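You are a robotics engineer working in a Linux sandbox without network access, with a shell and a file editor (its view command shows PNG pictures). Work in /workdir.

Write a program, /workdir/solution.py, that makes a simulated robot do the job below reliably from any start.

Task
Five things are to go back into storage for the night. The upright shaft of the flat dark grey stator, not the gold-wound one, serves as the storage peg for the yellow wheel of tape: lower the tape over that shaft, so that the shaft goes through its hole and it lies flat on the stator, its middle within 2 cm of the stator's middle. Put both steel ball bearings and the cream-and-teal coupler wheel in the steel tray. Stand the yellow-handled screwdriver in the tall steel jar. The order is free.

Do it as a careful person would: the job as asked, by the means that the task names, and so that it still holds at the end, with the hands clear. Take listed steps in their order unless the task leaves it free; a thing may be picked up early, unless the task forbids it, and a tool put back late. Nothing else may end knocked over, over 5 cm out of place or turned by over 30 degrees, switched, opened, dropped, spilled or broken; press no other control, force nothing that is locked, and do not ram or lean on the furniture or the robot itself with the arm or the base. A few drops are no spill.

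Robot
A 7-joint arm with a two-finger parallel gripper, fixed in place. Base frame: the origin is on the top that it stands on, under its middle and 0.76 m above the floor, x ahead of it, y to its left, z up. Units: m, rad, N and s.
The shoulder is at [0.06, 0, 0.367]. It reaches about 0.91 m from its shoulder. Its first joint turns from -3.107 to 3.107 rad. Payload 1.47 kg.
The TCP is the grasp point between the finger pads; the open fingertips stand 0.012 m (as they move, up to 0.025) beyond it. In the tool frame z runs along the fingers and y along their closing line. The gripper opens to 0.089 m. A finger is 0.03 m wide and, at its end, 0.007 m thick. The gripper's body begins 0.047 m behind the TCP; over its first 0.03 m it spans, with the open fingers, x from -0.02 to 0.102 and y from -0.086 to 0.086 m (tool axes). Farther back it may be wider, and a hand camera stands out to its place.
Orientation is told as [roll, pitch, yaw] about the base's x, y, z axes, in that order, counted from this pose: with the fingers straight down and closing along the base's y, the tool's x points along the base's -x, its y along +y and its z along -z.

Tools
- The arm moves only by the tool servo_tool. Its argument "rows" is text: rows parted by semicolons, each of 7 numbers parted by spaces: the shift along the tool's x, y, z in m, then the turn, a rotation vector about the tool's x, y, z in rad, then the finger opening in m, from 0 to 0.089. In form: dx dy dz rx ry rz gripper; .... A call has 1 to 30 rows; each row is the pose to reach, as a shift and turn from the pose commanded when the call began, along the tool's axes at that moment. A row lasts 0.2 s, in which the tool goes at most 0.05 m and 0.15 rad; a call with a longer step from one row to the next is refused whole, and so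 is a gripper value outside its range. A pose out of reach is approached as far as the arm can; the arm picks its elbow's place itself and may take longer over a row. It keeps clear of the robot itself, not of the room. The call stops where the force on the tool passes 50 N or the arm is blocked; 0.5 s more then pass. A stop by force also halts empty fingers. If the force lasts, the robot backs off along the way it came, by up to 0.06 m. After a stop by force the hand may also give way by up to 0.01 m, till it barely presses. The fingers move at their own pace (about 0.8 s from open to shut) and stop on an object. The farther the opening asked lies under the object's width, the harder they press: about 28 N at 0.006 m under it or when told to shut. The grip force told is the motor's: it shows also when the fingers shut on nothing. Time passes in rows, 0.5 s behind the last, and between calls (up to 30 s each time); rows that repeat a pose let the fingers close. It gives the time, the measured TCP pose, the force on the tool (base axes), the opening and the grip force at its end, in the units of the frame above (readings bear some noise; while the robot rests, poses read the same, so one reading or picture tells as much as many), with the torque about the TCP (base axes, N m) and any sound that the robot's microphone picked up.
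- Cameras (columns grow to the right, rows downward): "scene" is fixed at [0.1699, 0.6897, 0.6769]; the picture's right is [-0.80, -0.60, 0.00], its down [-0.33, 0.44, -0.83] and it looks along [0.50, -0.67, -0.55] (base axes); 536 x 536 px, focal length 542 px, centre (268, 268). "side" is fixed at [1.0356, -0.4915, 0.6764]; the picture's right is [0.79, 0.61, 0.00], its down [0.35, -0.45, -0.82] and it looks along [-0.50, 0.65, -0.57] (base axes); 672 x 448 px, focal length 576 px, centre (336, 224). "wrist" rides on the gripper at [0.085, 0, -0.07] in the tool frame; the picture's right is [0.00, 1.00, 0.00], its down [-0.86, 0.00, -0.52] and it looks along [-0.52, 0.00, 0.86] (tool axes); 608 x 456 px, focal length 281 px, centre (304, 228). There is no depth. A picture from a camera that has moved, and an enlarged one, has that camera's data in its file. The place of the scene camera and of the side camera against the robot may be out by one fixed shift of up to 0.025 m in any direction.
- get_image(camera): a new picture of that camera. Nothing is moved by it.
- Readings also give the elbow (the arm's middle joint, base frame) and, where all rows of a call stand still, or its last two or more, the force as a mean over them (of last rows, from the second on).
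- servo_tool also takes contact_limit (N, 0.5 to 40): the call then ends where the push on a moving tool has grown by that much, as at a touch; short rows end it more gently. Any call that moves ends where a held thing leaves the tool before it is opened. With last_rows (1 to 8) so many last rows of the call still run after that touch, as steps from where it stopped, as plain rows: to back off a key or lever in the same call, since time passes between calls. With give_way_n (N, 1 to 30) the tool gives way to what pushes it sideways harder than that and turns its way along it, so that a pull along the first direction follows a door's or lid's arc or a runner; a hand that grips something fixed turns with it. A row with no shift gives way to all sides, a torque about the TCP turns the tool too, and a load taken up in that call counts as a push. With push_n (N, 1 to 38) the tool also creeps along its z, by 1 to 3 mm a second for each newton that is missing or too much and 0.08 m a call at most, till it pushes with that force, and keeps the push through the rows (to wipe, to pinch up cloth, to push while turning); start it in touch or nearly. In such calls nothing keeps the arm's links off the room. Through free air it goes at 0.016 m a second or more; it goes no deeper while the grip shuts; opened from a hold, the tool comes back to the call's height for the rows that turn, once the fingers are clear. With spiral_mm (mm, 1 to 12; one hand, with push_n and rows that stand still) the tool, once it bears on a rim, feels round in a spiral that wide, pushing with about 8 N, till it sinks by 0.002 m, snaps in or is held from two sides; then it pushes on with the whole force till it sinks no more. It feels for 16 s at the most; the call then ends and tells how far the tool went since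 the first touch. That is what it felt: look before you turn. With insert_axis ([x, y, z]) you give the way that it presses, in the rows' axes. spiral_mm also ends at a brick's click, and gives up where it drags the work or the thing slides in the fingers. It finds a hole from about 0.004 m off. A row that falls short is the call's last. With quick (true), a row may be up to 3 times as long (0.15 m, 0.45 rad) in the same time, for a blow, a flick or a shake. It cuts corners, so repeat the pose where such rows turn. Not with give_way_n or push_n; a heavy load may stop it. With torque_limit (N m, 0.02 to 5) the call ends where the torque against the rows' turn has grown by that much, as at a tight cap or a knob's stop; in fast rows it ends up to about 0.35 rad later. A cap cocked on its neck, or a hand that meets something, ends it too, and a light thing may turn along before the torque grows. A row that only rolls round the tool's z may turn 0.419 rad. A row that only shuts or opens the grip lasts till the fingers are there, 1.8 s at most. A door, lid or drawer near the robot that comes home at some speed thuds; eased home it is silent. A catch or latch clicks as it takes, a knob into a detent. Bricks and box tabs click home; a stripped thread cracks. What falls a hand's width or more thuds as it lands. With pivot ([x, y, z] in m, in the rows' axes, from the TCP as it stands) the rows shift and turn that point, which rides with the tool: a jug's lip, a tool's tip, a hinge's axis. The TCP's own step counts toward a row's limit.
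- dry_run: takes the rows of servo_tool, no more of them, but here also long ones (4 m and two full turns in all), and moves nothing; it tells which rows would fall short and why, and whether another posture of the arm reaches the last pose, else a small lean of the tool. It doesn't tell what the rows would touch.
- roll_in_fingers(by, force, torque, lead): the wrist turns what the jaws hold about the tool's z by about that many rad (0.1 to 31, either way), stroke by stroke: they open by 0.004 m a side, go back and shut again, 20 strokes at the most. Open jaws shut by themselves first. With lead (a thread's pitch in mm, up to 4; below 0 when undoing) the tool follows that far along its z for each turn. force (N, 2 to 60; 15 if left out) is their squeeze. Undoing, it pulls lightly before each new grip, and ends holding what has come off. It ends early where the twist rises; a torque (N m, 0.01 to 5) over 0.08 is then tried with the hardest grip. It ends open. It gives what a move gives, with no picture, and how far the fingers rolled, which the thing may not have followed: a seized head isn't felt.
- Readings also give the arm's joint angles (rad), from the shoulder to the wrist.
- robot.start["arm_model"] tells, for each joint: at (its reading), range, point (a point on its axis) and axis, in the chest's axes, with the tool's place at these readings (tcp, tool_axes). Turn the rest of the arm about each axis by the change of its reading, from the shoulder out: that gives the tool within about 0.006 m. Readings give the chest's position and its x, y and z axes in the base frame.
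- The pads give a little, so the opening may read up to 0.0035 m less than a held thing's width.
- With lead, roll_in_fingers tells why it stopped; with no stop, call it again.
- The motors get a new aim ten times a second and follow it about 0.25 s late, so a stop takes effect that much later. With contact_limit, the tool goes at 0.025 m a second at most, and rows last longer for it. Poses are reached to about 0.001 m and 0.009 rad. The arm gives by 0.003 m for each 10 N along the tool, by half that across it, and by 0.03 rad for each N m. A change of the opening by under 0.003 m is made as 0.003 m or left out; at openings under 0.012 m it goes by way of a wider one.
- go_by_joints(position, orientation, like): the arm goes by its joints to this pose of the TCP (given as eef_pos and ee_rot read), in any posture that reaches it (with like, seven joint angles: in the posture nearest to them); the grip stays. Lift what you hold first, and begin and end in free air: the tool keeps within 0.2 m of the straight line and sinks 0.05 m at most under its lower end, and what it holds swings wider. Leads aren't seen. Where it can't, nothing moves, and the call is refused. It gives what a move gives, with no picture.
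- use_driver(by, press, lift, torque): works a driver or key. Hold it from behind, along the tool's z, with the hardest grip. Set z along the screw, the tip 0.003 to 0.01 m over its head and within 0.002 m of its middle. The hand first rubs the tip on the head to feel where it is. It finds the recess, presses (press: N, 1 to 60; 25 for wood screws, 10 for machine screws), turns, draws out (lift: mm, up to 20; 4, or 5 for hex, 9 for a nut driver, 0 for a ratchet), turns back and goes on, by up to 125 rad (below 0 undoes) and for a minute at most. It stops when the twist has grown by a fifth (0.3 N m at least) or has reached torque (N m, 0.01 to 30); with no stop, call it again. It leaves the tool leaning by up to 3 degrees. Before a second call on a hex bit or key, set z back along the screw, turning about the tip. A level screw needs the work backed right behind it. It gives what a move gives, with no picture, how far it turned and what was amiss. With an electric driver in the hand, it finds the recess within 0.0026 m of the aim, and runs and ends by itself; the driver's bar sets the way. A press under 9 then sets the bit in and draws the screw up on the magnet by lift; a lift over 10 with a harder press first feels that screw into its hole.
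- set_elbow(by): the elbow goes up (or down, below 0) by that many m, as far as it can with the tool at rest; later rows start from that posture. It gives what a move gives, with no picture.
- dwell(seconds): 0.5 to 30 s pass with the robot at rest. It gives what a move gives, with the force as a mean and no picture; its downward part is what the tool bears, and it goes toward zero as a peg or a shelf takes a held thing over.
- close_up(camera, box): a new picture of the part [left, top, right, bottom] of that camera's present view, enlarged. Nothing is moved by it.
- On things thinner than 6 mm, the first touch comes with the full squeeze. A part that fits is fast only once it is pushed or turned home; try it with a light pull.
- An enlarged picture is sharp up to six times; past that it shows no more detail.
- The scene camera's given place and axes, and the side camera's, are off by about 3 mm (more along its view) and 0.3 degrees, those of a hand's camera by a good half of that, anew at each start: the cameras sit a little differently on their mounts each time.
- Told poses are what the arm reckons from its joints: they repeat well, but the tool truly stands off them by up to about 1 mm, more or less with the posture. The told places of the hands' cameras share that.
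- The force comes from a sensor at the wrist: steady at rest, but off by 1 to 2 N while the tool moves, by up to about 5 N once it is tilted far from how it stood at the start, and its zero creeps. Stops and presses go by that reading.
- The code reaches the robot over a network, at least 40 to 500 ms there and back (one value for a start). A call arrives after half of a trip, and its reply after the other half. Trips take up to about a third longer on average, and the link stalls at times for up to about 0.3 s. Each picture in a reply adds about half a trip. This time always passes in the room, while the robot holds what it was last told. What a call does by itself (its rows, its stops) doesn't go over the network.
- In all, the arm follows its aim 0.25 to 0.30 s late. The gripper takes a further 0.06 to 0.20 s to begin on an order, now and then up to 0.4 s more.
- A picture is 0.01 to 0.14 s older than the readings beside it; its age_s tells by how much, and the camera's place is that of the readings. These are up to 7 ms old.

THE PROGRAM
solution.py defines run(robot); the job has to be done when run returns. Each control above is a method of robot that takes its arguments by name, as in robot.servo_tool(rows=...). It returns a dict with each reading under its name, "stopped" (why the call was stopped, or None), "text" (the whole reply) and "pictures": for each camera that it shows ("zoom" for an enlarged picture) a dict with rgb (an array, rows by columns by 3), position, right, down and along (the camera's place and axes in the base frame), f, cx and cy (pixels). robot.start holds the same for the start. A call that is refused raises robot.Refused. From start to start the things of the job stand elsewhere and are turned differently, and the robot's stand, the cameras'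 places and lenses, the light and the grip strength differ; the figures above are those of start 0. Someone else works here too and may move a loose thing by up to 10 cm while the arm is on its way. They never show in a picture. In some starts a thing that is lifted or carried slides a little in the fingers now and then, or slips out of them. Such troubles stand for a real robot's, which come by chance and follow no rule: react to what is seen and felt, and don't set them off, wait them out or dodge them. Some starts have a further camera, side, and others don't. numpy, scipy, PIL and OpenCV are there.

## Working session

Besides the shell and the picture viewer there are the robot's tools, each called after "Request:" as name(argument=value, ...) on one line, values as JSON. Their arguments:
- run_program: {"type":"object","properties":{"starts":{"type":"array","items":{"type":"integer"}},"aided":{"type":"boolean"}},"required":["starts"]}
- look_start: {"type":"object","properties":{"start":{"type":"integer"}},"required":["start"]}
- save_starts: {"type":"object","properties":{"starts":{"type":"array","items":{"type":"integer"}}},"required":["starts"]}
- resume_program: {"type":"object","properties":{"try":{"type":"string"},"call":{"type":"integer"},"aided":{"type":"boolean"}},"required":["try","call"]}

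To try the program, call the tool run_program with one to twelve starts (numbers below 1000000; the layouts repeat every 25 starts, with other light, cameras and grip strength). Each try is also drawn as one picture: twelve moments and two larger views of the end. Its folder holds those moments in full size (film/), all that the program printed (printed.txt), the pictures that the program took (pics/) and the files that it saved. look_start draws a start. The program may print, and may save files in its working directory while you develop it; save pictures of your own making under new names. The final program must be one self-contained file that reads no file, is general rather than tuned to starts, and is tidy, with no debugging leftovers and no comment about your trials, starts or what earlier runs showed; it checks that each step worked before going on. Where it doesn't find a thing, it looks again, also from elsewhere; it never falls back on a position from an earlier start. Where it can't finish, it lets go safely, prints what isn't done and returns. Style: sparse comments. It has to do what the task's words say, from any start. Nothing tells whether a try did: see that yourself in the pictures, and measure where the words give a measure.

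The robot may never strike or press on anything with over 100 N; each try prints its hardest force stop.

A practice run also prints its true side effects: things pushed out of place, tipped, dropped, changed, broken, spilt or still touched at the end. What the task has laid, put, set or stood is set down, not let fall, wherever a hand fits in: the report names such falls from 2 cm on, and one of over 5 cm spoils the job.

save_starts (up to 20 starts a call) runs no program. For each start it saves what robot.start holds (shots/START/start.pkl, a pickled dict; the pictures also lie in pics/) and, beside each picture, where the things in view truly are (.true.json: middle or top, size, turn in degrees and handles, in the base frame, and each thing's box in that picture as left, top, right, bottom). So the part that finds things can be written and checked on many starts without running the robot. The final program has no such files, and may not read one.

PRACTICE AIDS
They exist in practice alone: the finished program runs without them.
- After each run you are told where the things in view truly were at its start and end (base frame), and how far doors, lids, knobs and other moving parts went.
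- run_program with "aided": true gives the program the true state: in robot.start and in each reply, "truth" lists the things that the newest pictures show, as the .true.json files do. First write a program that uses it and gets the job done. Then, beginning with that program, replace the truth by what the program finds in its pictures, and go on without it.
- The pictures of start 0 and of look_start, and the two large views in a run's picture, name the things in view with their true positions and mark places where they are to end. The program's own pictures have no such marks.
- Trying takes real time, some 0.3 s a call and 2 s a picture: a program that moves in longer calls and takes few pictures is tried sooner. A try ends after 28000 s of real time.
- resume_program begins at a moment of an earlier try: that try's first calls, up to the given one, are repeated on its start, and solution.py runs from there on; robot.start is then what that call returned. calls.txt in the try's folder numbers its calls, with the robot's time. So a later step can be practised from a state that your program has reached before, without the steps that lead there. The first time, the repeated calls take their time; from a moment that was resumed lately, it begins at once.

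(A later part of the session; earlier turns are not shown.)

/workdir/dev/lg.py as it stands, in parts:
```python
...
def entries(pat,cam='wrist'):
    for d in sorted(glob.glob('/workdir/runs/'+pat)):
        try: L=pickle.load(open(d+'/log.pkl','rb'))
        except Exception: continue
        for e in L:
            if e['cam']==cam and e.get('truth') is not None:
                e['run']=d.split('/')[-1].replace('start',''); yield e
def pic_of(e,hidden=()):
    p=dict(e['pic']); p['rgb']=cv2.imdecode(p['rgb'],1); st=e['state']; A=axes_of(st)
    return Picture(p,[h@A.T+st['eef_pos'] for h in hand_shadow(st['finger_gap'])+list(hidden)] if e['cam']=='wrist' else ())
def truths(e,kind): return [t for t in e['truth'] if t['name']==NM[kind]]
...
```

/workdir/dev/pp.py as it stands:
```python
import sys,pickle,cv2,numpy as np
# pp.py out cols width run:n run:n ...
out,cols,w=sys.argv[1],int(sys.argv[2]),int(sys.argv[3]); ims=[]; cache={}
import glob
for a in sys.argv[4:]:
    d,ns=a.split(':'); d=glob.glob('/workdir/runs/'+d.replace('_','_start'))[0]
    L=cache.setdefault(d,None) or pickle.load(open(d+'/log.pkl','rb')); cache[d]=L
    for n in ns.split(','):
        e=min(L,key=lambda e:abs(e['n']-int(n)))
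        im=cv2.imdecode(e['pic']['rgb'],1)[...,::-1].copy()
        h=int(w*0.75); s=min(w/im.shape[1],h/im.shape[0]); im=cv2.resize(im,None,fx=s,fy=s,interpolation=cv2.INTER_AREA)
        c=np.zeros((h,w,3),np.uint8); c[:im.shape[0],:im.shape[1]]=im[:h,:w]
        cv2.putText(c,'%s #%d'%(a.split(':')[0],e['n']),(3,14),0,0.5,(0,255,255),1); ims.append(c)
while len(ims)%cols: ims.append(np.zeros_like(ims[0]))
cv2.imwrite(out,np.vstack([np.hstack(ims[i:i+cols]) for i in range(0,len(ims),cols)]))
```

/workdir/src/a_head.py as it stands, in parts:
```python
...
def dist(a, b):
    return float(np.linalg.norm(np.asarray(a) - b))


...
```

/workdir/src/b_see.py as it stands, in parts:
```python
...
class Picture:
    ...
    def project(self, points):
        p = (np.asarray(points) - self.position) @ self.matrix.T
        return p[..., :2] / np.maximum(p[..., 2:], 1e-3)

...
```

```bash
cd /workdir/dev; python3 tr.py 012_12 012_10; grep -v '^ #' ../runs/012_start12/log.txt | tail -52 | cut -c1-330
```

```text
012_start12
  #24 bearing HELD [-1, 0, 22] tilt 0 z 0.005
  #27 bearing HELD [-2, 1, 21] tilt 0 z 0.051
  #32 bearing [0.375, -0.467, 0.009] yaw 45.0 tilt 0
  #53 bearing HELD [-2, 0, 26] tilt 0 z 0.005
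  #56 bearing HELD [-2, 1, 27] tilt 0 z 0.05
  #61 bearing [0.387, -0.53, 0.009] yaw -149.0 tilt 0
  #81 coupler HELD [-2, 0, 19] tilt 0 z 0.013
  #84 coupler HELD [-3, 0, 20] tilt 0 z 0.059
  #89 coupler [0.462, -0.521, 0.017] yaw -47.0 tilt 0
  #109 pe roll HELD [-2, 1, 19] tilt 0 z 0.009
  #112 pe roll HELD [-2, 1, 19] tilt 0 z 0.086
  #118 pe roll [0.474, -0.147, 0.034] yaw -136.0 tilt 0
  #138 wdriver HELD [-84, -1, 61] tilt 92 z 0.008
  #141 wdriver HELD [-72, 0, 79] tilt 164 z 0.144
  #144 wdriver HELD [-72, 0, 79] tilt 155 z 0.27
  #148 wdriver HELD [-67, 1, 84] tilt 152 z 0.122
  #148 xer jar [0.677, -0.476, 0.061] yaw -57.0 tilt 0
  #155 wdriver [0.188, -0.21, 0.008] yaw 24.0 tilt 92
  #175 wdriver HELD [-83, 1, 59] tilt 92 z 0.008
  #178 wdriver HELD [-67, 0, 84] tilt 169 z 0.143
  #181 wdriver HELD [-68, 0, 84] tilt 152 z 0.272
  #185 wdriver HELD [-66, 0, 84] tilt 152 z 0.122
  #185 xer jar [0.673, -0.463, 0.061] yaw -59.0 tilt 0
  #192 wdriver [0.185, -0.212, 0.008] yaw 24.0 tilt 92
  #213 wdriver HELD [-83, 0, 60] tilt 92 z 0.008
  #216 wdriver HELD [-62, -1, 89] tilt 173 z 0.142
  #219 wdriver HELD [-61, -1, 88] tilt 149 z 0.276
  #223 wdriver HELD [-60, 0, 89] tilt 149 z 0.125
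  #223 xer jar [0.671, -0.456, 0.061] yaw -63.0 tilt 0
  #250 wdriver HELD [-86, 1, 50] tilt 92 z 0.008
  #253 wdriver HELD [-68, 1, 79] tilt 166 z 0.146
  #256 wdriver HELD [-70, 0, 79] tilt 150 z 0.274
  #260 wdriver HELD [-67, 1, 81] tilt 149 z 0.123
  #260 xer jar [0.67, -0.447, 0.061] yaw -60.0 tilt 0
012_start10
  #14 bearing [0.341, -0.019, 0.005] yaw 44.0 tilt 0
  #28 bearing HELD [-1, 0, 22] tilt 0 z 0.005
  #31 bearing HELD [-1, 1, 22] tilt 6 z 0.052
  #36 bearing [0.77, -0.006, 0.009] yaw -109.0 tilt 0
  #46 bearing HELD [-2, 0, 22] tilt 0 z 0.005
  #49 bearing HELD [-2, 0, 22] tilt 17 z 0.055
  #54 bearing [0.834, -0.005, 0.009] yaw -18.0 tilt 0
  #74 coupler HELD [-4, 0, 22] tilt 0 z 0.013
  #77 coupler HELD [-4, 0, 21] tilt 0 z 0.06
  #82 coupler [0.837, 0.028, 0.022] yaw -157.0 tilt 17
  #102 pe roll HELD [-1, 0, 20] tilt 0 z 0.009
  #105 pe roll HELD [-2, 0, 20] tilt 0 z 0.086
  #111 pe roll [0.49, 0.284, 0.034] yaw 122.0 tilt 0
  #131 wdriver HELD [-83, 0, 59] tilt 92 z 0.008
  #134 wdriver HELD [-82, -1, 59] tilt 149 z 0.155
  #137 wdriver HELD [-83, 0, 59] tilt 160 z 0.269
  #145 wdriver [0.868, 0.133, 0.112] yaw 47.0 tilt 142
spot [0.3946, -0.5334, 0.0336, -0.4155, -0.24, 0.0]
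see tray(0.4131,-0.5162 a2.63 s1.01 b0.000) [tray(0.4103,-0.5183 a2.64 s0.79 b0.000)]
touch True 0.0002
survey 8 [tray(0.4126,-0.5169 a2.63 s1.00 b0.000) stator(0.4723,-0.1505 a0.00 s1.00 b0.000) jar(0.6796,-0.4946 a0.00 s1.00 b0.000) coupler(0.1907,-0.3801 a0.00 s0.99 b0.000) tape(0.2602,-0.4269 a0.00 s0.99 b0.000) driver(0.2272,-0.2912 a2.03 s0.96 b0.000) bearing(0.3862,-0.5336 a0.00 s0.96 b0.004) bearing(0.3731,-0.4676 a0.00 s0
see coupler(0.1907,-0.3801 a0.00 s0.99 b0.000) [coupler(0.1899,-0.3806 a0.00 s0.99 b0.000)]
grasp [0.1899, -0.3806, 0.0321, -1.2491, 0.0, 0.0] 0.0690
load [0.0, 0.0, 0.0321] [0.0, 0.0, -1.0] True
spot [0.4626, -0.5225, 0.0361, -1.2143, 0.0, 0.0]
see tray(0.4126,-0.5169 a2.63 s1.00 b0.000) [tray(0.4113,-0.5171 a2.64 s0.97 b0.000)]
touch True 0.0005
survey 8 [stator(0.4724,-0.1501 a0.00 s1.02 b0.000) tray(0.4123,-0.5169 a2.63 s1.00 b0.000) jar(0.6794,-0.4947 a0.00 s1.00 b0.000) tape(0.2599,-0.4268 a0.00 s0.99 b0.000) driver(0.2272,-0.2910 a2.03 s0.96 b0.000) bearing(0.3863,-0.5335 a0.00 s0.96 b0.004) coupler(0.4612,-0.5221 a0.00 s0.95 b0.004) bearing(0.3736,-0.4693 a0.00 s0
see tape(0.2599,-0.4268 a0.00 s0.99 b0.000) [tape(0.2588,-0.4266 a0.00 s0.99 b0.000)]
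grasp [0.2588, -0.4266, 0.0287, -1.3347, 0.0, 0.0] 0.0715
load [0.0, 0.0, 0.0287] [0.0, 0.0, -1.0] True
see stator(0.4724,-0.1501 a0.00 s1.02 b0.000) [stator(0.4742,-0.1487 a0.00 s0.96 b0.000)]
touch True -0.0002
survey 8 [tray(0.4127,-0.5170 a2.63 s1.00 b0.000) jar(0.6794,-0.4948 a0.00 s1.00 b0.000) bearing(0.3862,-0.5336 a0.00 s0.96 b0.004) driver(0.2270,-0.2916 a2.03 s0.96 b0.000) tape(0.4722,-0.1494 a0.00 s0.95 b0.025) bearing(0.3733,-0.4679 a0.00 s0.91 b0.004) coupler(0.4609,-0.5222 a0.00 s0.84 b0.004) stator(0.4742,-0.1487 a0.00 s1
see driver(0.2270,-0.2916 a2.03 s0.96 b0.000) [driver(0.2260,-0.2931 a2.00 s0.96 b0.000)]
grasp [0.23, -0.3019, 0.0309, -1.1426, -0.4, 0.0] 0.0420
load [-0.2045, -0.0, 0.1164] [0.9071, 0.0, -0.4208] True
see jar(0.6794,-0.4948 a0.00 s1.00 b0.000) [jar(0.6801,-0.4936 a0.00 s0.92 b0.000)]
jar poses [[0.5622, -0.4011, 0.3623, -0.674, 0.6, 0.0] [0.606, -0.5304, 0.3623, -0.7146, 1.1644, 0.3826]] [0.6213, -0.5175, 0.2233, -0.7146, 1.1644, 0.3826] [0.5974, -0.5376, 0.2003, -0.6212, 1.2126, 0.6318]
entry True
touch False -0.0120
TROUBLE driver it did not come to rest where it should True
survey 8 [tray(0.4132,-0.5167 a2.63 s1.01 b0.000) jar(0.6750,-0.4796 a0.00 s0.98 b0.000) bearing(0.3868,-0.5333 a0.00 s0.97 b0.004) driver(0.2236,-0.2933 a2.00 s0.96 b0.000) tape(0.4723,-0.1490 a0.00 s0.95 b0.025) coupler(0.4616,-0.5221 a0.00 s0.94 b0.004) bearing(0.3738,-0.4694 a0.00 s0.93 b0.004) stator(0.4742,-0.1487 a0.00 s1
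see driver(0.2236,-0.2933 a2.00 s0.96 b0.000) [driver(0.2229,-0.2927 a2.00 s0.96 b0.000)]
grasp [0.2269, -0.3015, 0.0309, -1.1416, -0.4, 0.0] 0.0420
load [-0.2045, -0.0, 0.1164] [0.9071, 0.0, -0.4208] True
see jar(0.6750,-0.4796 a0.00 s0.98 b0.000) [jar(0.6757,-0.4790 a0.00 s0.93 b0.000)]
jar poses [[0.5568, -0.3873, 0.3623, -0.6622, 0.6, 0.0] [0.602, -0.5166, 0.3623, -0.7035, 1.1644, 0.3826]] [0.6171, -0.5036, 0.2233, -0.7035, 1.1644, 0.3826] [0.5934, -0.524, 0.2003, -0.6101, 1.2126, 0.6318]
entry True
touch False -0.0120
TROUBLE driver it did not come to rest where it should True
survey 8 [tray(0.4130,-0.5164 a2.63 s1.01 b0.000) jar(0.6716,-0.4661 a0.00 s0.97 b0.000) driver(0.2205,-0.2952 a2.00 s0.96 b0.000) tape(0.4724,-0.1495 a0.00 s0.95 b0.025) bearing(0.3873,-0.5326 a0.00 s0.95 b0.004) bearing(0.3742,-0.4699 a0.00 s0.92 b0.004) coupler(0.4600,-0.5228 a0.00 s0.85 b0.004) stator(0.4742,-0.1487 a0.00 s1
see driver(0.2205,-0.2952 a2.00 s0.96 b0.000) [driver(0.2198,-0.2948 a2.00 s0.95 b0.000)]
grasp [0.2238, -0.3036, 0.0309, -1.1416, -0.4, 0.0] 0.0420
load [-0.2045, -0.0, 0.1164] [0.9071, 0.0, -0.4208] True
see jar(0.6716,-0.4661 a0.00 s0.97 b0.000) [jar(0.6716,-0.4653 a0.00 s0.89 b0.000)]
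jar poses [[0.5523, -0.3752, 0.3623, -0.6512, 0.6, 0.0] [0.5921, -0.4884, 0.3623, -0.8927, 1.1644, 0.3826]] [0.6095, -0.4784, 0.2233, -0.8927, 1.1644, 0.3826] [0.5823, -0.494, 0.2003, -0.7993, 1.2126, 0.6318]
entry True
touch False -0.0120
TROUBLE driver it did not come to rest where it should True
survey 8 [tray(0.4126,-0.5162 a2.63 s1.01 b0.000) bearing(0.3866,-0.5328 a0.00 s0.97 b0.004) jar(0.6685,-0.4592 a0.00 s0.97 b0.000) driver(0.2229,-0.2946 a2.01 s0.96 b0.000) tape(0.4724,-0.1493 a0.00 s0.95 b0.025) bearing(0.3737,-0.4695 a0.00 s0.91 b0.004) coupler(0.4618,-0.5220 a0.00 s0.86 b0.004) stator(0.4742,-0.1487 a0.00 s1
see driver(0.2229,-0.2946 a2.01 s0.96 b0.000) [driver(0.2224,-0.2942 a2.01 s0.95 b0.000)]
grasp [0.2253, -0.3004, 0.0303, -1.1276, -0.3, 0.0] 0.0420
load [-0.2126, -0.0, 0.094] [0.9446, 0.0, -0.3282] True
see jar(0.6685,-0.4592 a0.00 s0.97 b0.000) [jar(0.6689,-0.4573 a0.00 s0.90 b0.000)]
jar poses [[0.5487, -0.3688, 0.3596, -0.6465, 0.6, 0.0] [0.601, -0.5028, 0.3596, -0.6256, 1.2574, 0.3688]] [0.6146, -0.4881, 0.2206, -0.6256, 1.2574, 0.3688] [0.5938, -0.5107, 0.198, -0.5544, 1.2939, 0.6126]
entry True
touch False -0.0120
TROUBLE driver it did not come to rest where it should True
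```

```bash
cd /workdir/dev; grep -v '^ #' ../runs/012_start10/log.txt | cut -c1-420; echo; tail -22 ../runs/012_start8/log.txt | cut -c1-400
```

```text
survey 3 [tray(0.8376,0.0065 a3.13 s1.02 b0.000) coupler(0.5179,-0.0131 a0.00 s0.99 b0.000) bearing(0.4086,-0.0610 a0.00 s0.99 b0.000) bearing(0.3614,0.1283 a0.00 s0.99 b0.000) tape(0.6266,0.1741 a0.00 s0.99 b0.000) stand(0.6861,0.3489 a0.00 s0.98 b0.000) stator(0.4911,0.2847 a0.00 s0.97 b0.000) driver(0.4175,0.0062 a2.79 s0.96 b0.000) jar(0.8673,0.1731 a0.00 s0.93 b0.000)]
see bearing(0.4086,-0.0610 a0.00 s0.99 b0.000) [bearing(0.4083,-0.0602 a0.00 s0.99 b0.000)]
grasp [0.4083, -0.0602, 0.0267, 0.6287, 0.0, 0.0] 0.0515
TROUBLE bearing it is not in the fingers True
survey 3 [tray(0.8376,0.0065 a3.13 s1.02 b0.000) coupler(0.5181,-0.0132 a0.00 s0.99 b0.000) stand(0.6861,0.3489 a0.00 s0.99 b0.000) bearing(0.3616,0.1281 a0.00 s0.99 b0.000) tape(0.6267,0.1743 a0.00 s0.99 b0.000) bearing(0.3412,-0.0179 a0.00 s0.99 b0.000) stator(0.4910,0.2849 a0.00 s0.98 b0.000) driver(0.4173,0.0065 a2.79 s0.96 b0.000) jar(0.8675,0.1736 a0.00 s0.93 b0.000)]
see bearing(0.3616,0.1281 a0.00 s0.99 b0.000) [bearing(0.3639,0.1282 a0.00 s0.99 b0.000)]
grasp [0.3639, 0.1282, 0.0267, -0.0009, 0.0, 0.0] 0.0515
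load [0.0, 0.0, 0.0267] [0.0, 0.0, -1.0] True
spot [0.769, -0.0061, 0.0321, 0.2926, 0.1, 0.0]
see tray(0.8376,0.0065 a3.13 s1.02 b0.000) [tray(0.8406,0.0068 a3.13 s0.84 b0.000)]
touch True 0.0002
survey 3 [tray(0.8377,0.0069 a3.13 s1.02 b0.000) coupler(0.5179,-0.0132 a0.00 s0.99 b0.000) stand(0.6861,0.3489 a0.00 s0.99 b0.000) bearing(0.3411,-0.0180 a0.00 s0.99 b0.000) tape(0.6269,0.1742 a0.00 s0.99 b0.000) stator(0.4911,0.2849 a0.00 s0.99 b0.000) bearing(0.7713,-0.0045 a0.00 s0.97 b0.004) driver(0.4171,0.0062 a2.79 s0.96 b0.000) jar(0.8676,0.1733 a0.00 s0.94 b0.000)]
see bearing(0.3411,-0.0180 a0.00 s0.99 b0.000) [bearing(0.3406,-0.0168 a0.00 s0.99 b0.000)]
grasp [0.3406, -0.0168, 0.0267, 1.14, 0.0, 0.0] 0.0515
load [0.0, 0.0, 0.0267] [0.0, 0.0, -1.0] True
spot [0.8297, -0.0053, 0.0342, -0.0069, 0.3, 0.0]
see tray(0.8377,0.0069 a3.13 s1.02 b0.000) [tray(0.8384,0.0055 a3.13 s1.01 b0.000)]
touch True 0.0004
survey 8 [stator(0.4904,0.2860 a0.00 s1.03 b0.000) tray(0.8377,0.0067 a3.13 s1.02 b0.000) stand(0.6861,0.3459 a0.00 s1.00 b0.000) coupler(0.5176,-0.0129 a0.00 s1.00 b0.000) tape(0.6268,0.1744 a0.00 s0.99 b0.000) bearing(0.7712,-0.0048 a0.00 s0.98 b0.004) jar(0.8676,0.1747 a0.00 s0.97 b0.000) driver(0.4172,0.0062 a2.79 s0.96 b0.000)]
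see coupler(0.5176,-0.0129 a0.00 s1.00 b0.000) [coupler(0.5185,-0.0135 a0.00 s0.99 b0.000)]
grasp [0.5136, -0.0135, 0.0359, -0.0044, 0.36, 0.0] 0.0690
load [-0.0081, -0.0, 0.0353] [0.3523, 0.0, -0.9359] True
spot [0.833, 0.0263, 0.0399, 0.034, 0.36, 0.0]
see tray(0.8377,0.0067 a3.13 s1.02 b0.000) [tray(0.8395,0.0071 a3.10 s0.96 b0.000)]
touch True 0.0091
survey 8 [stator(0.4907,0.2863 a0.00 s1.04 b0.000) tray(0.8379,0.0071 a3.13 s1.02 b0.000) tape(0.6269,0.1743 a0.00 s0.99 b0.000) stand(0.6861,0.3489 a0.00 s0.99 b0.000) bearing(0.7709,-0.0051 a0.00 s0.97 b0.004) driver(0.4172,0.0062 a2.79 s0.96 b0.000) jar(0.8678,0.1745 a0.00 s0.96 b0.000) coupler(0.8422,0.0316 a0.00 s0.96 b0.004)]
see tape(0.6269,0.1743 a0.00 s0.99 b0.000) [tape(0.6294,0.1743 a0.00 s0.99 b0.000)]
grasp [0.6294, 0.1743, 0.0287, 0.297, 0.0, 0.0] 0.0715
load [0.0, 0.0, 0.0287] [0.0, 0.0, -1.0] True
see stator(0.4907,0.2863 a0.00 s1.04 b0.000) [stator(0.4916,0.2858 a0.00 s1.00 b0.000)]
touch True 0.0003
survey 8 [stator(0.4906,0.2866 a0.00 s1.03 b0.000) tray(0.8376,0.0070 a3.13 s1.02 b0.000) stand(0.6861,0.3459 a0.00 s1.00 b0.000) tape(0.4894,0.2853 a0.00 s0.99 b0.025) bearing(0.7710,-0.0050 a0.00 s0.97 b0.004) jar(0.8675,0.1743 a0.00 s0.97 b0.000) driver(0.4171,0.0066 a2.79 s0.96 b0.000) coupler(0.8418,0.0315 a0.00 s0.96 b0.004)]
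see driver(0.4171,0.0066 a2.79 s0.96 b0.000) [driver(0.4178,0.0058 a2.80 s0.96 b0.000)]
grasp [0.4269, 0.0025, 0.0309, -0.3406, -0.4, 0.0] 0.0420
load [-0.2045, 0.0, 0.1164] [0.9071, -0.0, -0.4208] True
see jar(0.8675,0.1743 a0.00 s0.97 b0.000) [jar(0.8685,0.1752 a0.00 s0.98 b0.000)]
jar poses [[0.7209, 0.1426, 0.3623, 0.2125, 0.6, 0.0] [0.8501, 0.0945, 0.3623, 0.1711, 1.1644, 0.3826]] [0.8498, 0.1145, 0.2233, 0.1711, 1.1644, 0.3826] [0.8502, 0.0832, 0.2003, 0.2645, 1.2126, 0.6318]
entry True
touch True 0.0010
survey 8 [stator(0.4904,0.2860 a0.00 s1.03 b0.000) tray(0.8377,0.0070 a3.13 s1.02 b0.000) driver(0.8574,0.0855 a7.74 s1.00 b0.196) tape(0.4892,0.2855 a0.00 s0.99 b0.025) stand(0.6861,0.3489 a0.00 s0.99 b0.000) bearing(0.7707,-0.0047 a0.00 s0.97 b0.004) coupler(0.8422,0.0314 a0.00 s0.96 b0.004) jar(0.8678,0.1752 a0.00 s0.94 b0.000)]

 #97 servo t 227.6000 [0.5214 -0.6660 0.2232] F [-0.8000 0.9000 -0.7000] gap 0.0224 28N q [-0.8, 1.1, -0.5, 1.4, -0.4, -0.5, 1.1] ez 0.46 stopped in row 11: the force on the tool changed by as much as was asked; the commanded pose now lies on the row's line, as far along as the tool got
touch True -0.0001
 #98 servo t 230.2000 [0.4943 -0.6800 0.1998] F [-1.2000 1.1000 -2.2000] gap 0.0224 28N q [-1.0, 1.2, -0.3, 1.3, -0.5, -0.6, 1.2] ez 0.43 
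 #99 servo t 231.9000 [0.4946 -0.6800 0.2006] F [-1.3000 1.0000 -1.3000] gap 0.0515 0N q [-1.0, 1.2, -0.3, 1.3, -0.5, -0.6, 1.2] ez 0.43 
 #100 servo t 234.2000 [0.4452 -0.6239 0.2284] F [-1.0000 0.7000 -1.1000] gap 0.0515 0N q [-0.9, 0.9, -0.4, 1.7, -0.5, -0.8, 1.2] ez 0.50 
 #101 servo t 237.8000 [0.6672 -0.4234 0.3409] F [-1.2000 0.6000 -1.0000] gap 0.0885 0N q [-1.2, 0.7, 0.7, 1.5, -0.8, 0.5, 0.5] ez 0.57 
 #102 get_image wrist 
 #103 servo t 241.2000 [0.5351 -0.3323 0.3394] F [-1.1000 0.3000 -0.9000] gap 0.0885 0N q [-1.8, 0.2, 1.2, 2.2, -0.4, 0.4, 0.3] ez 0.65 
 #104 get_image wrist 
 #105 servo t 244.6000 [0.4042 -0.2397 0.3600] F [-0.3000 0.6000 -0.5000] gap 0.0885 0N q [-2.8, 0.6, 2.3, 2.4, -0.7, 1.0, 0.5] ez 0.62 
 #106 get_image wrist 
 #107 servo t 256.2000 [0.5671 -0.4530 0.3595] F [-1.1000 1.0000 -1.1000] gap 0.0885 0N q [-1.5, 0.4, 0.7, 1.9, -1.3, 0.1, 1.0] ez 0.62 
 #108 get_image wrist 
 #109 servo t 264.0000 [0.6772 -0.2313 0.3603] F [-1.1000 0.2000 -0.8000] gap 0.0885 0N q [-1.3, 0.5, 1.1, 1.8, -0.9, 0.6, 0.6] ez 0.61 
 #110 get_image wrist 
 #111 servo t 271.0000 [0.4651 -0.1073 0.3396] F [-0.7000 0.3000 -0.8000] gap 0.0885 0N q [-2.3, 0.6, 2.2, 2.4, -0.6, 1.0, 0.5] ez 0.62 
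 #112 get_image wrist 
 #113 servo t 276.5000 [0.3053 -0.3161 0.2997] F [-0.4000 0.1000 -0.8000] gap 0.0885 0N q [-2.8, 0.8, 2.0, 2.4, -0.8, 1.1, 0.6] ez 0.59 
 #114 get_image wrist 
 #115 servo t 281.6000 [0.4652 -0.4692 0.2802] F [-0.3000 0.7000 -0.5000] gap 0.0888 0N q [-1.9, 0.7, 1.2, 1.9, -1.1, 0.7, 0.7] ez 0.58 
 #116 get_image wrist 
survey 8 [stand(0.7281,-0.2411 a0.00 s1.07 b0.000) stator(0.5456,-0.1442 a0.00 s1.05 b0.000) tray(0.4667,-0.5069 a0.79 s1.02 b0.000) tape(0.5475,-0.1476 a0.00 s0.99 b0.025) bearing(0.4120,-0.5251 a0.00 s0.98 b0.004) bearing(0.4583,-0.4791 a0.00 s0.98 b0.004) jar(0.5857,-0.6549 a0.00 s0.92 b0.000) coupler(0.5229,-0.4961 a0.00 s0.85 b0.004)]
```

```bash
cd /workdir/dev; grep -E '^ #(13[4-9]|14[0-9]|15[0-5]|17[3-9]|18[0-5]|26[0-9]) ' ../runs/012_start12/log.txt | cut -c1-260; python3 pp.py ../v/a.png 4 480 012_12:138,141,144,148,175,178,181,185,213,216,219,223
```

```text
 #134 get_image wrist 
 #135 servo t 294.4000 [0.2301 -0.3018 0.0732] F [-0.4000 -0.5000 0.8000] gap 0.0420 0N q [-1.2, 0.4, 0.2, 2.3, -0.1, 0.8, 0.1] ez 0.61 
 #136 servo t 297.9000 [0.2308 -0.3022 0.0308] F [-0.3000 -0.4000 0.9000] gap 0.0420 0N q [-1.2, 0.5, 0.1, 2.3, -0.1, 0.7, 0.1] ez 0.59 
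 #137 servo t 299.4000 [0.2308 -0.3022 0.0309] F [-0.1000 -0.2000 1.2000] gap 0.0231 24N q [-1.2, 0.5, 0.1, 2.3, -0.1, 0.7, 0.1] ez 0.59 
 #138 get_image wrist 
 #139 servo t 301.2000 [0.2299 -0.3015 0.0767] F [-0.1000 -0.5000 -0.3000] gap 0.0231 24N q [-1.2, 0.4, 0.1, 2.3, -0.0, 0.8, 0.1] ez 0.62 
 #140 servo t 307.3000 [0.5617 -0.4006 0.2501] F [0.4000 0.2000 -2.2000] gap 0.0229 24N q [-0.9, 0.4, 0.2, 2.0, -0.4, 0.1, 0.3] ez 0.62 
 #141 get_image wrist 
 #142 dry_run  every row is in reach
 #143 servo t 313.3000 [0.6058 -0.5296 0.3623] F [0.6000 0.9000 -3.3000] gap 0.0229 24N q [-0.9, 0.6, 0.1, 1.8, -0.2, -0.4, 0.4] ez 0.58 
 #144 get_image wrist 
 #145 servo t 320.8000 [0.6179 -0.5192 0.2529] F [0.9000 0.4000 -2.8000] gap 0.0229 24N q [-0.8, 0.8, -0.0, 1.7, -0.1, -0.6, 0.5] ez 0.52 
 #146 servo t 322.6000 [0.6181 -0.5191 0.2525] F [0.8000 1.0000 -3.6000] gap 0.0229 24N q [-0.8, 0.8, -0.0, 1.7, -0.1, -0.6, 0.5] ez 0.52 
 #147 servo t 326.0000 [0.6214 -0.5168 0.2127] F [1.0000 0.6000 -3.4000] gap 0.0229 24N q [-0.7, 0.9, -0.0, 1.7, -0.1, -0.6, 0.5] ez 0.50 
 #148 get_image wrist 
 #149 servo t 333.4000 [0.2291 -0.3012 0.3619] F [-0.2000 -0.7000 0.1000] gap 0.0229 24N q [-0.9, -0.1, -0.2, 2.0, 0.0, 1.6, 0.1] ez 0.66 
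 #150 servo t 336.7000 [0.2294 -0.3011 0.0777] F [-0.6000 -0.4000 0.9000] gap 0.0229 24N q [-0.9, 0.4, -0.1, 2.3, 0.1, 0.8, -0.0] ez 0.62 
 #151 servo t 340.5000 [0.2298 -0.3015 0.0308] F [-0.4000 -0.5000 0.2000] gap 0.0229 24N q [-0.9, 0.5, -0.1, 2.3, 0.2, 0.7, -0.1] ez 0.59 stopped in row 15: the force on the tool changed by as much as was asked; the commanded pose now lies on the row's line, a
 #152 servo t 341.9000 [0.2299 -0.3015 0.0310] F [-0.4000 -0.4000 0.8000] gap 0.0361 0N q [-0.9, 0.5, -0.1, 2.3, 0.2, 0.7, -0.0] ez 0.59 
 #153 servo t 344.6000 [0.2303 -0.3023 0.1195] F [-0.3000 -0.3000 0.7000] gap 0.0361 0N q [-0.9, 0.3, -0.2, 2.3, 0.1, 0.9, 0.0] ez 0.63 
 #154 servo t 348.2000 [0.3166 -0.6940 0.3396] F [0.2000 0.9000 -1.6000] gap 0.0884 0N q [-1.0, 0.5, -0.2, 1.6, 0.2, 0.3, -0.2] ez 0.59 
 #155 get_image wrist 
 #173 servo t 399.2000 [0.2270 -0.3018 0.0300] F [-0.3000 -0.7000 0.8000] gap 0.0416 0N q [-0.8, 0.6, -0.2, 2.3, 0.2, 0.7, -0.1] ez 0.59 
 #174 servo t 400.7000 [0.2272 -0.3020 0.0302] F [-0.1000 -0.2000 1.1000] gap 0.0229 25N q [-0.8, 0.6, -0.2, 2.3, 0.2, 0.7, -0.1] ez 0.59 
 #175 get_image wrist 
 #176 servo t 402.5000 [0.2266 -0.3007 0.0768] F [-0.2000 -0.7000 -0.2000] gap 0.0229 24N q [-0.8, 0.4, -0.3, 2.3, 0.2, 0.8, -0.1] ez 0.62 
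 #177 servo t 408.6000 [0.5573 -0.3873 0.2500] F [0.5000 0.0000 -2.6000] gap 0.0229 24N q [-0.6, 0.3, -0.1, 2.1, 0.1, 0.1, -0.1] ez 0.62 
 #178 get_image wrist 
 #179 dry_run  every row is in reach
 #180 servo t 413.9000 [0.6012 -0.5171 0.3630] F [0.7000 0.9000 -3.0000] gap 0.0229 24N q [-1.1, 0.6, 0.5, 1.8, 0.3, -0.4, -0.1] ez 0.58 
 #181 get_image wrist 
 #182 servo t 421.3000 [0.6143 -0.5066 0.2521] F [1.1000 0.0000 -3.0000] gap 0.0229 24N q [-1.1, 0.9, 0.5, 1.8, 0.2, -0.6, -0.1] ez 0.52 
 #183 servo t 422.3000 [0.6145 -0.5068 0.2513] F [0.9000 0.7000 -3.3000] gap 0.0229 24N q [-1.1, 0.9, 0.5, 1.8, 0.2, -0.6, -0.1] ez 0.52 
 #184 servo t 425.8000 [0.6178 -0.5034 0.2118] F [0.9000 0.5000 -3.3000] gap 0.0229 24N q [-1.0, 1.0, 0.4, 1.7, 0.1, -0.7, -0.1] ez 0.49 
 #185 get_image wrist 
 #260 get_image wrist 
 #261 servo t 632.0000 [0.2253 -0.3008 0.3590] F [-0.1000 -0.7000 -0.3000] gap 0.0229 24N q [-1.8, 0.5, 1.1, 1.7, 2.8, -1.5, -2.7] ez 0.61 
 #262 servo t 635.3000 [0.2258 -0.3002 0.0765] F [-0.3000 -0.4000 1.1000] gap 0.0229 24N q [-1.6, 0.9, 0.8, 1.9, 2.5, -1.0, -2.5] ez 0.51 
 #263 servo t 639.0000 [0.2254 -0.3005 0.0310] F [-0.2000 -0.5000 -0.3000] gap 0.0229 24N q [-1.6, 1.0, 0.7, 1.8, 2.4, -0.9, -2.5] ez 0.48 stopped in row 15: the force on the tool changed by as much as was asked; the commanded pose now lies on the row's line, 
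 #264 servo t 640.3000 [0.2256 -0.3004 0.0319] F [-0.2000 -0.6000 0.6000] gap 0.0361 0N q [-1.6, 1.0, 0.7, 1.8, 2.4, -0.9, -2.5] ez 0.49 
 #265 servo t 642.1000 [0.2253 -0.3000 0.1205] F [-0.2000 -0.6000 0.7000] gap 0.0361 0N q [-1.7, 0.8, 0.8, 1.9, 2.5, -1.0, -2.5] ez 0.54 
 #266 servo t 646.2000 [0.3070 -0.6512 0.3169] F [0.4000 0.6000 -1.3000] gap 0.0889 0N q [-1.4, 1.2, 1.3, 0.5, 1.8, -1.2, -2.8] ez 0.46  out of reach, approached as far as the arm can: row 12 (row 12: the arm is stretched; short by 0.01 m and 0.017 rad)
 #267 servo t 647.4000 [0.3072 -0.6517 0.3174] F [0.5000 0.5000 -1.5000] gap 0.0889 0N q [-1.5, 1.1, 1.2, 0.7, 1.8, -1.1, -2.7] ez 0.48 
```

View /workdir/v/a.png

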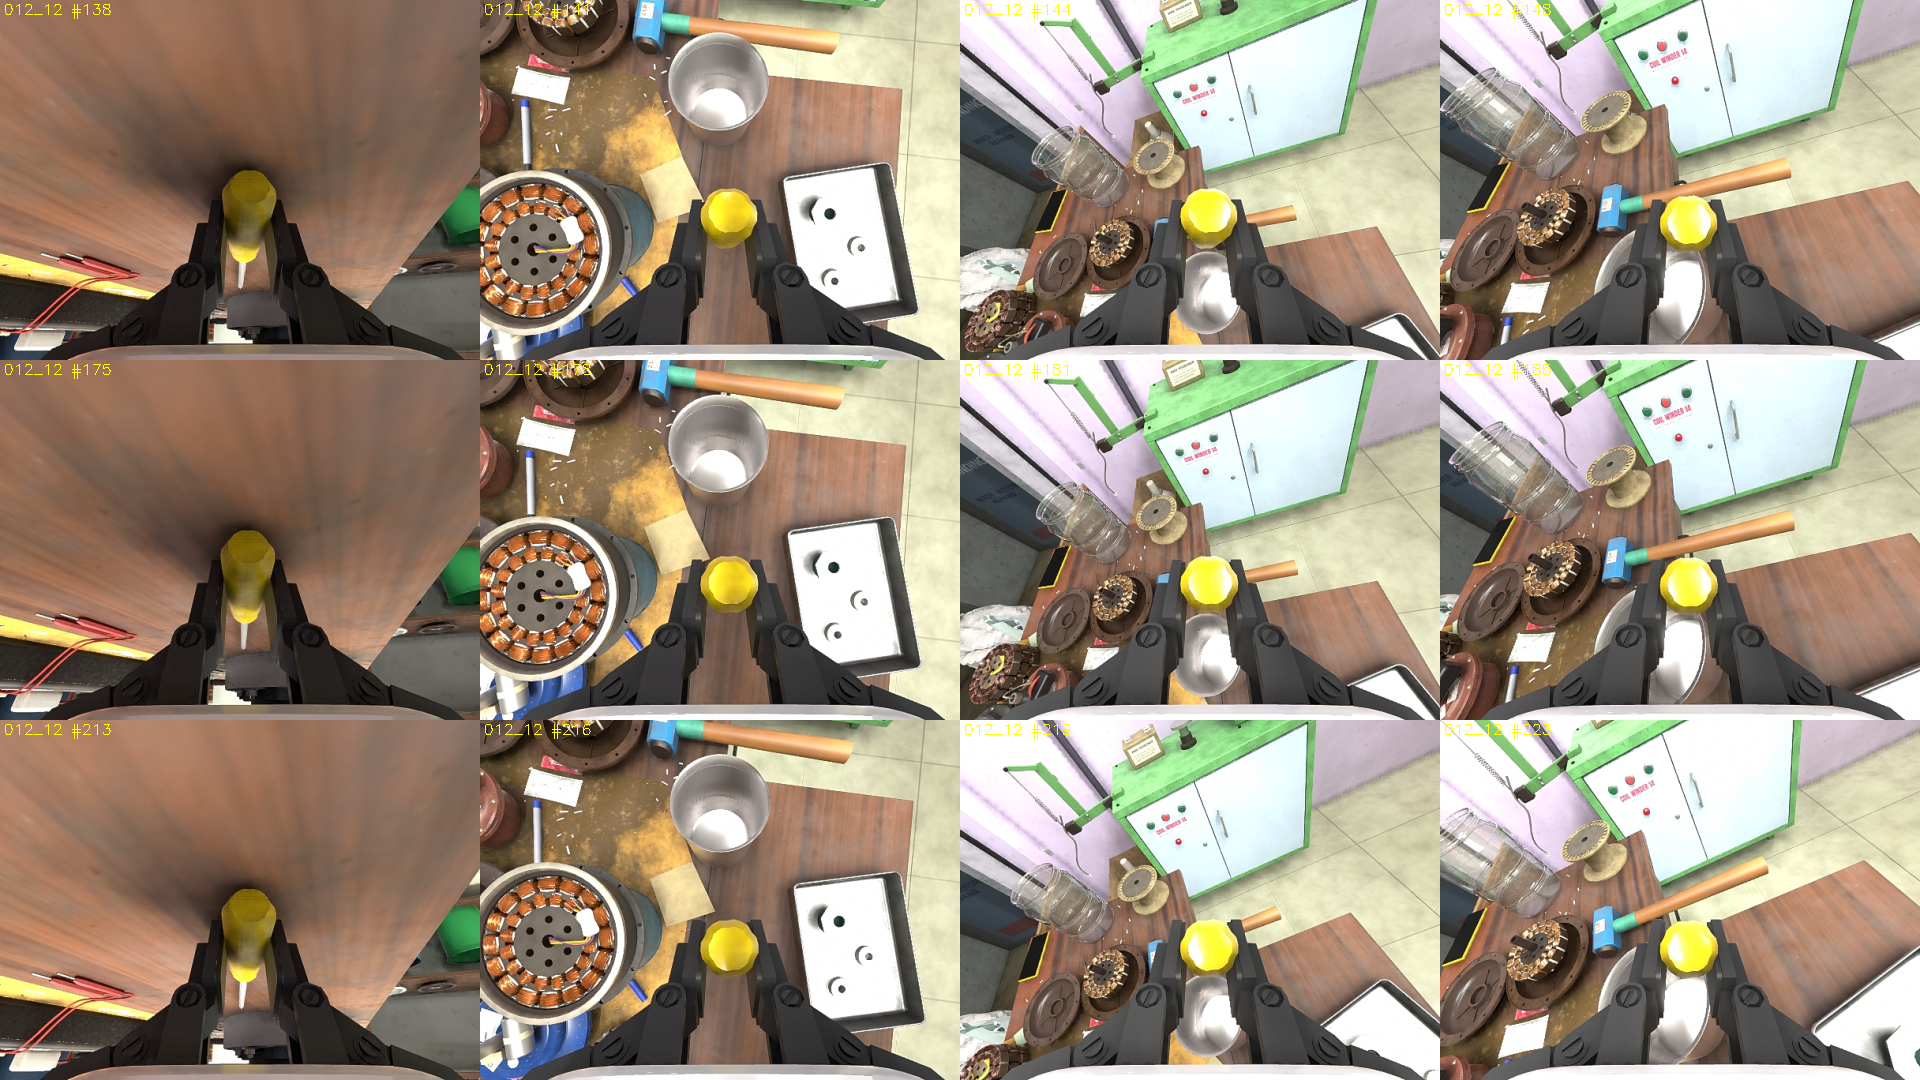

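```bash
cd /workdir/dev; cat > crop.py <<'EOF'
# crop.py run kind n0 n1 half [index]: crops about a true thing in each logged wrist picture
from lg import *
run,kind,n0,n1,half=sys.argv[1],sys.argv[2],int(sys.argv[3]),int(sys.argv[4]),float(sys.argv[5]); ims=[]; c=None
es=[e for e in entries(run.replace('_','_start')) if n0<=e['n']<=n1]
c=np.array([t for e in es for t in truths(e,kind)][-1]['centre'])
for e in es:
    P=pic_of(e); uv=P.project(c); r=half*P.focal/dist(c,P.position)
    im=cv2.imdecode(e['pic']['rgb'],1)[...,::-1]
    M=np.array([[r/230,0,uv[0]-r],[0,r/230,uv[1]-r]])
    o=cv2.warpAffine(im,M,(460,460),flags=cv2.WARP_INVERSE_MAP|cv2.INTER_CUBIC)
    cv2.putText(o,'#%d'%e['n'],(3,14),0,0.5,(0,0,255),1); ims.append(o)
while len(ims)%4: ims.append(ims[0]*0)
cv2.imwrite(sys.argv[6] if len(sys.argv)>6 else '/workdir/v/a.png',np.vstack([np.hstack(ims[i:i+4]) for i in range(0,len(ims),4)]))
EOF
python3 crop.py 012_10 tray 54 68 0.13; python3 crop.py 012_8 jar 102 116 0.22 ../v/b.png
```

```text
(no output)
```

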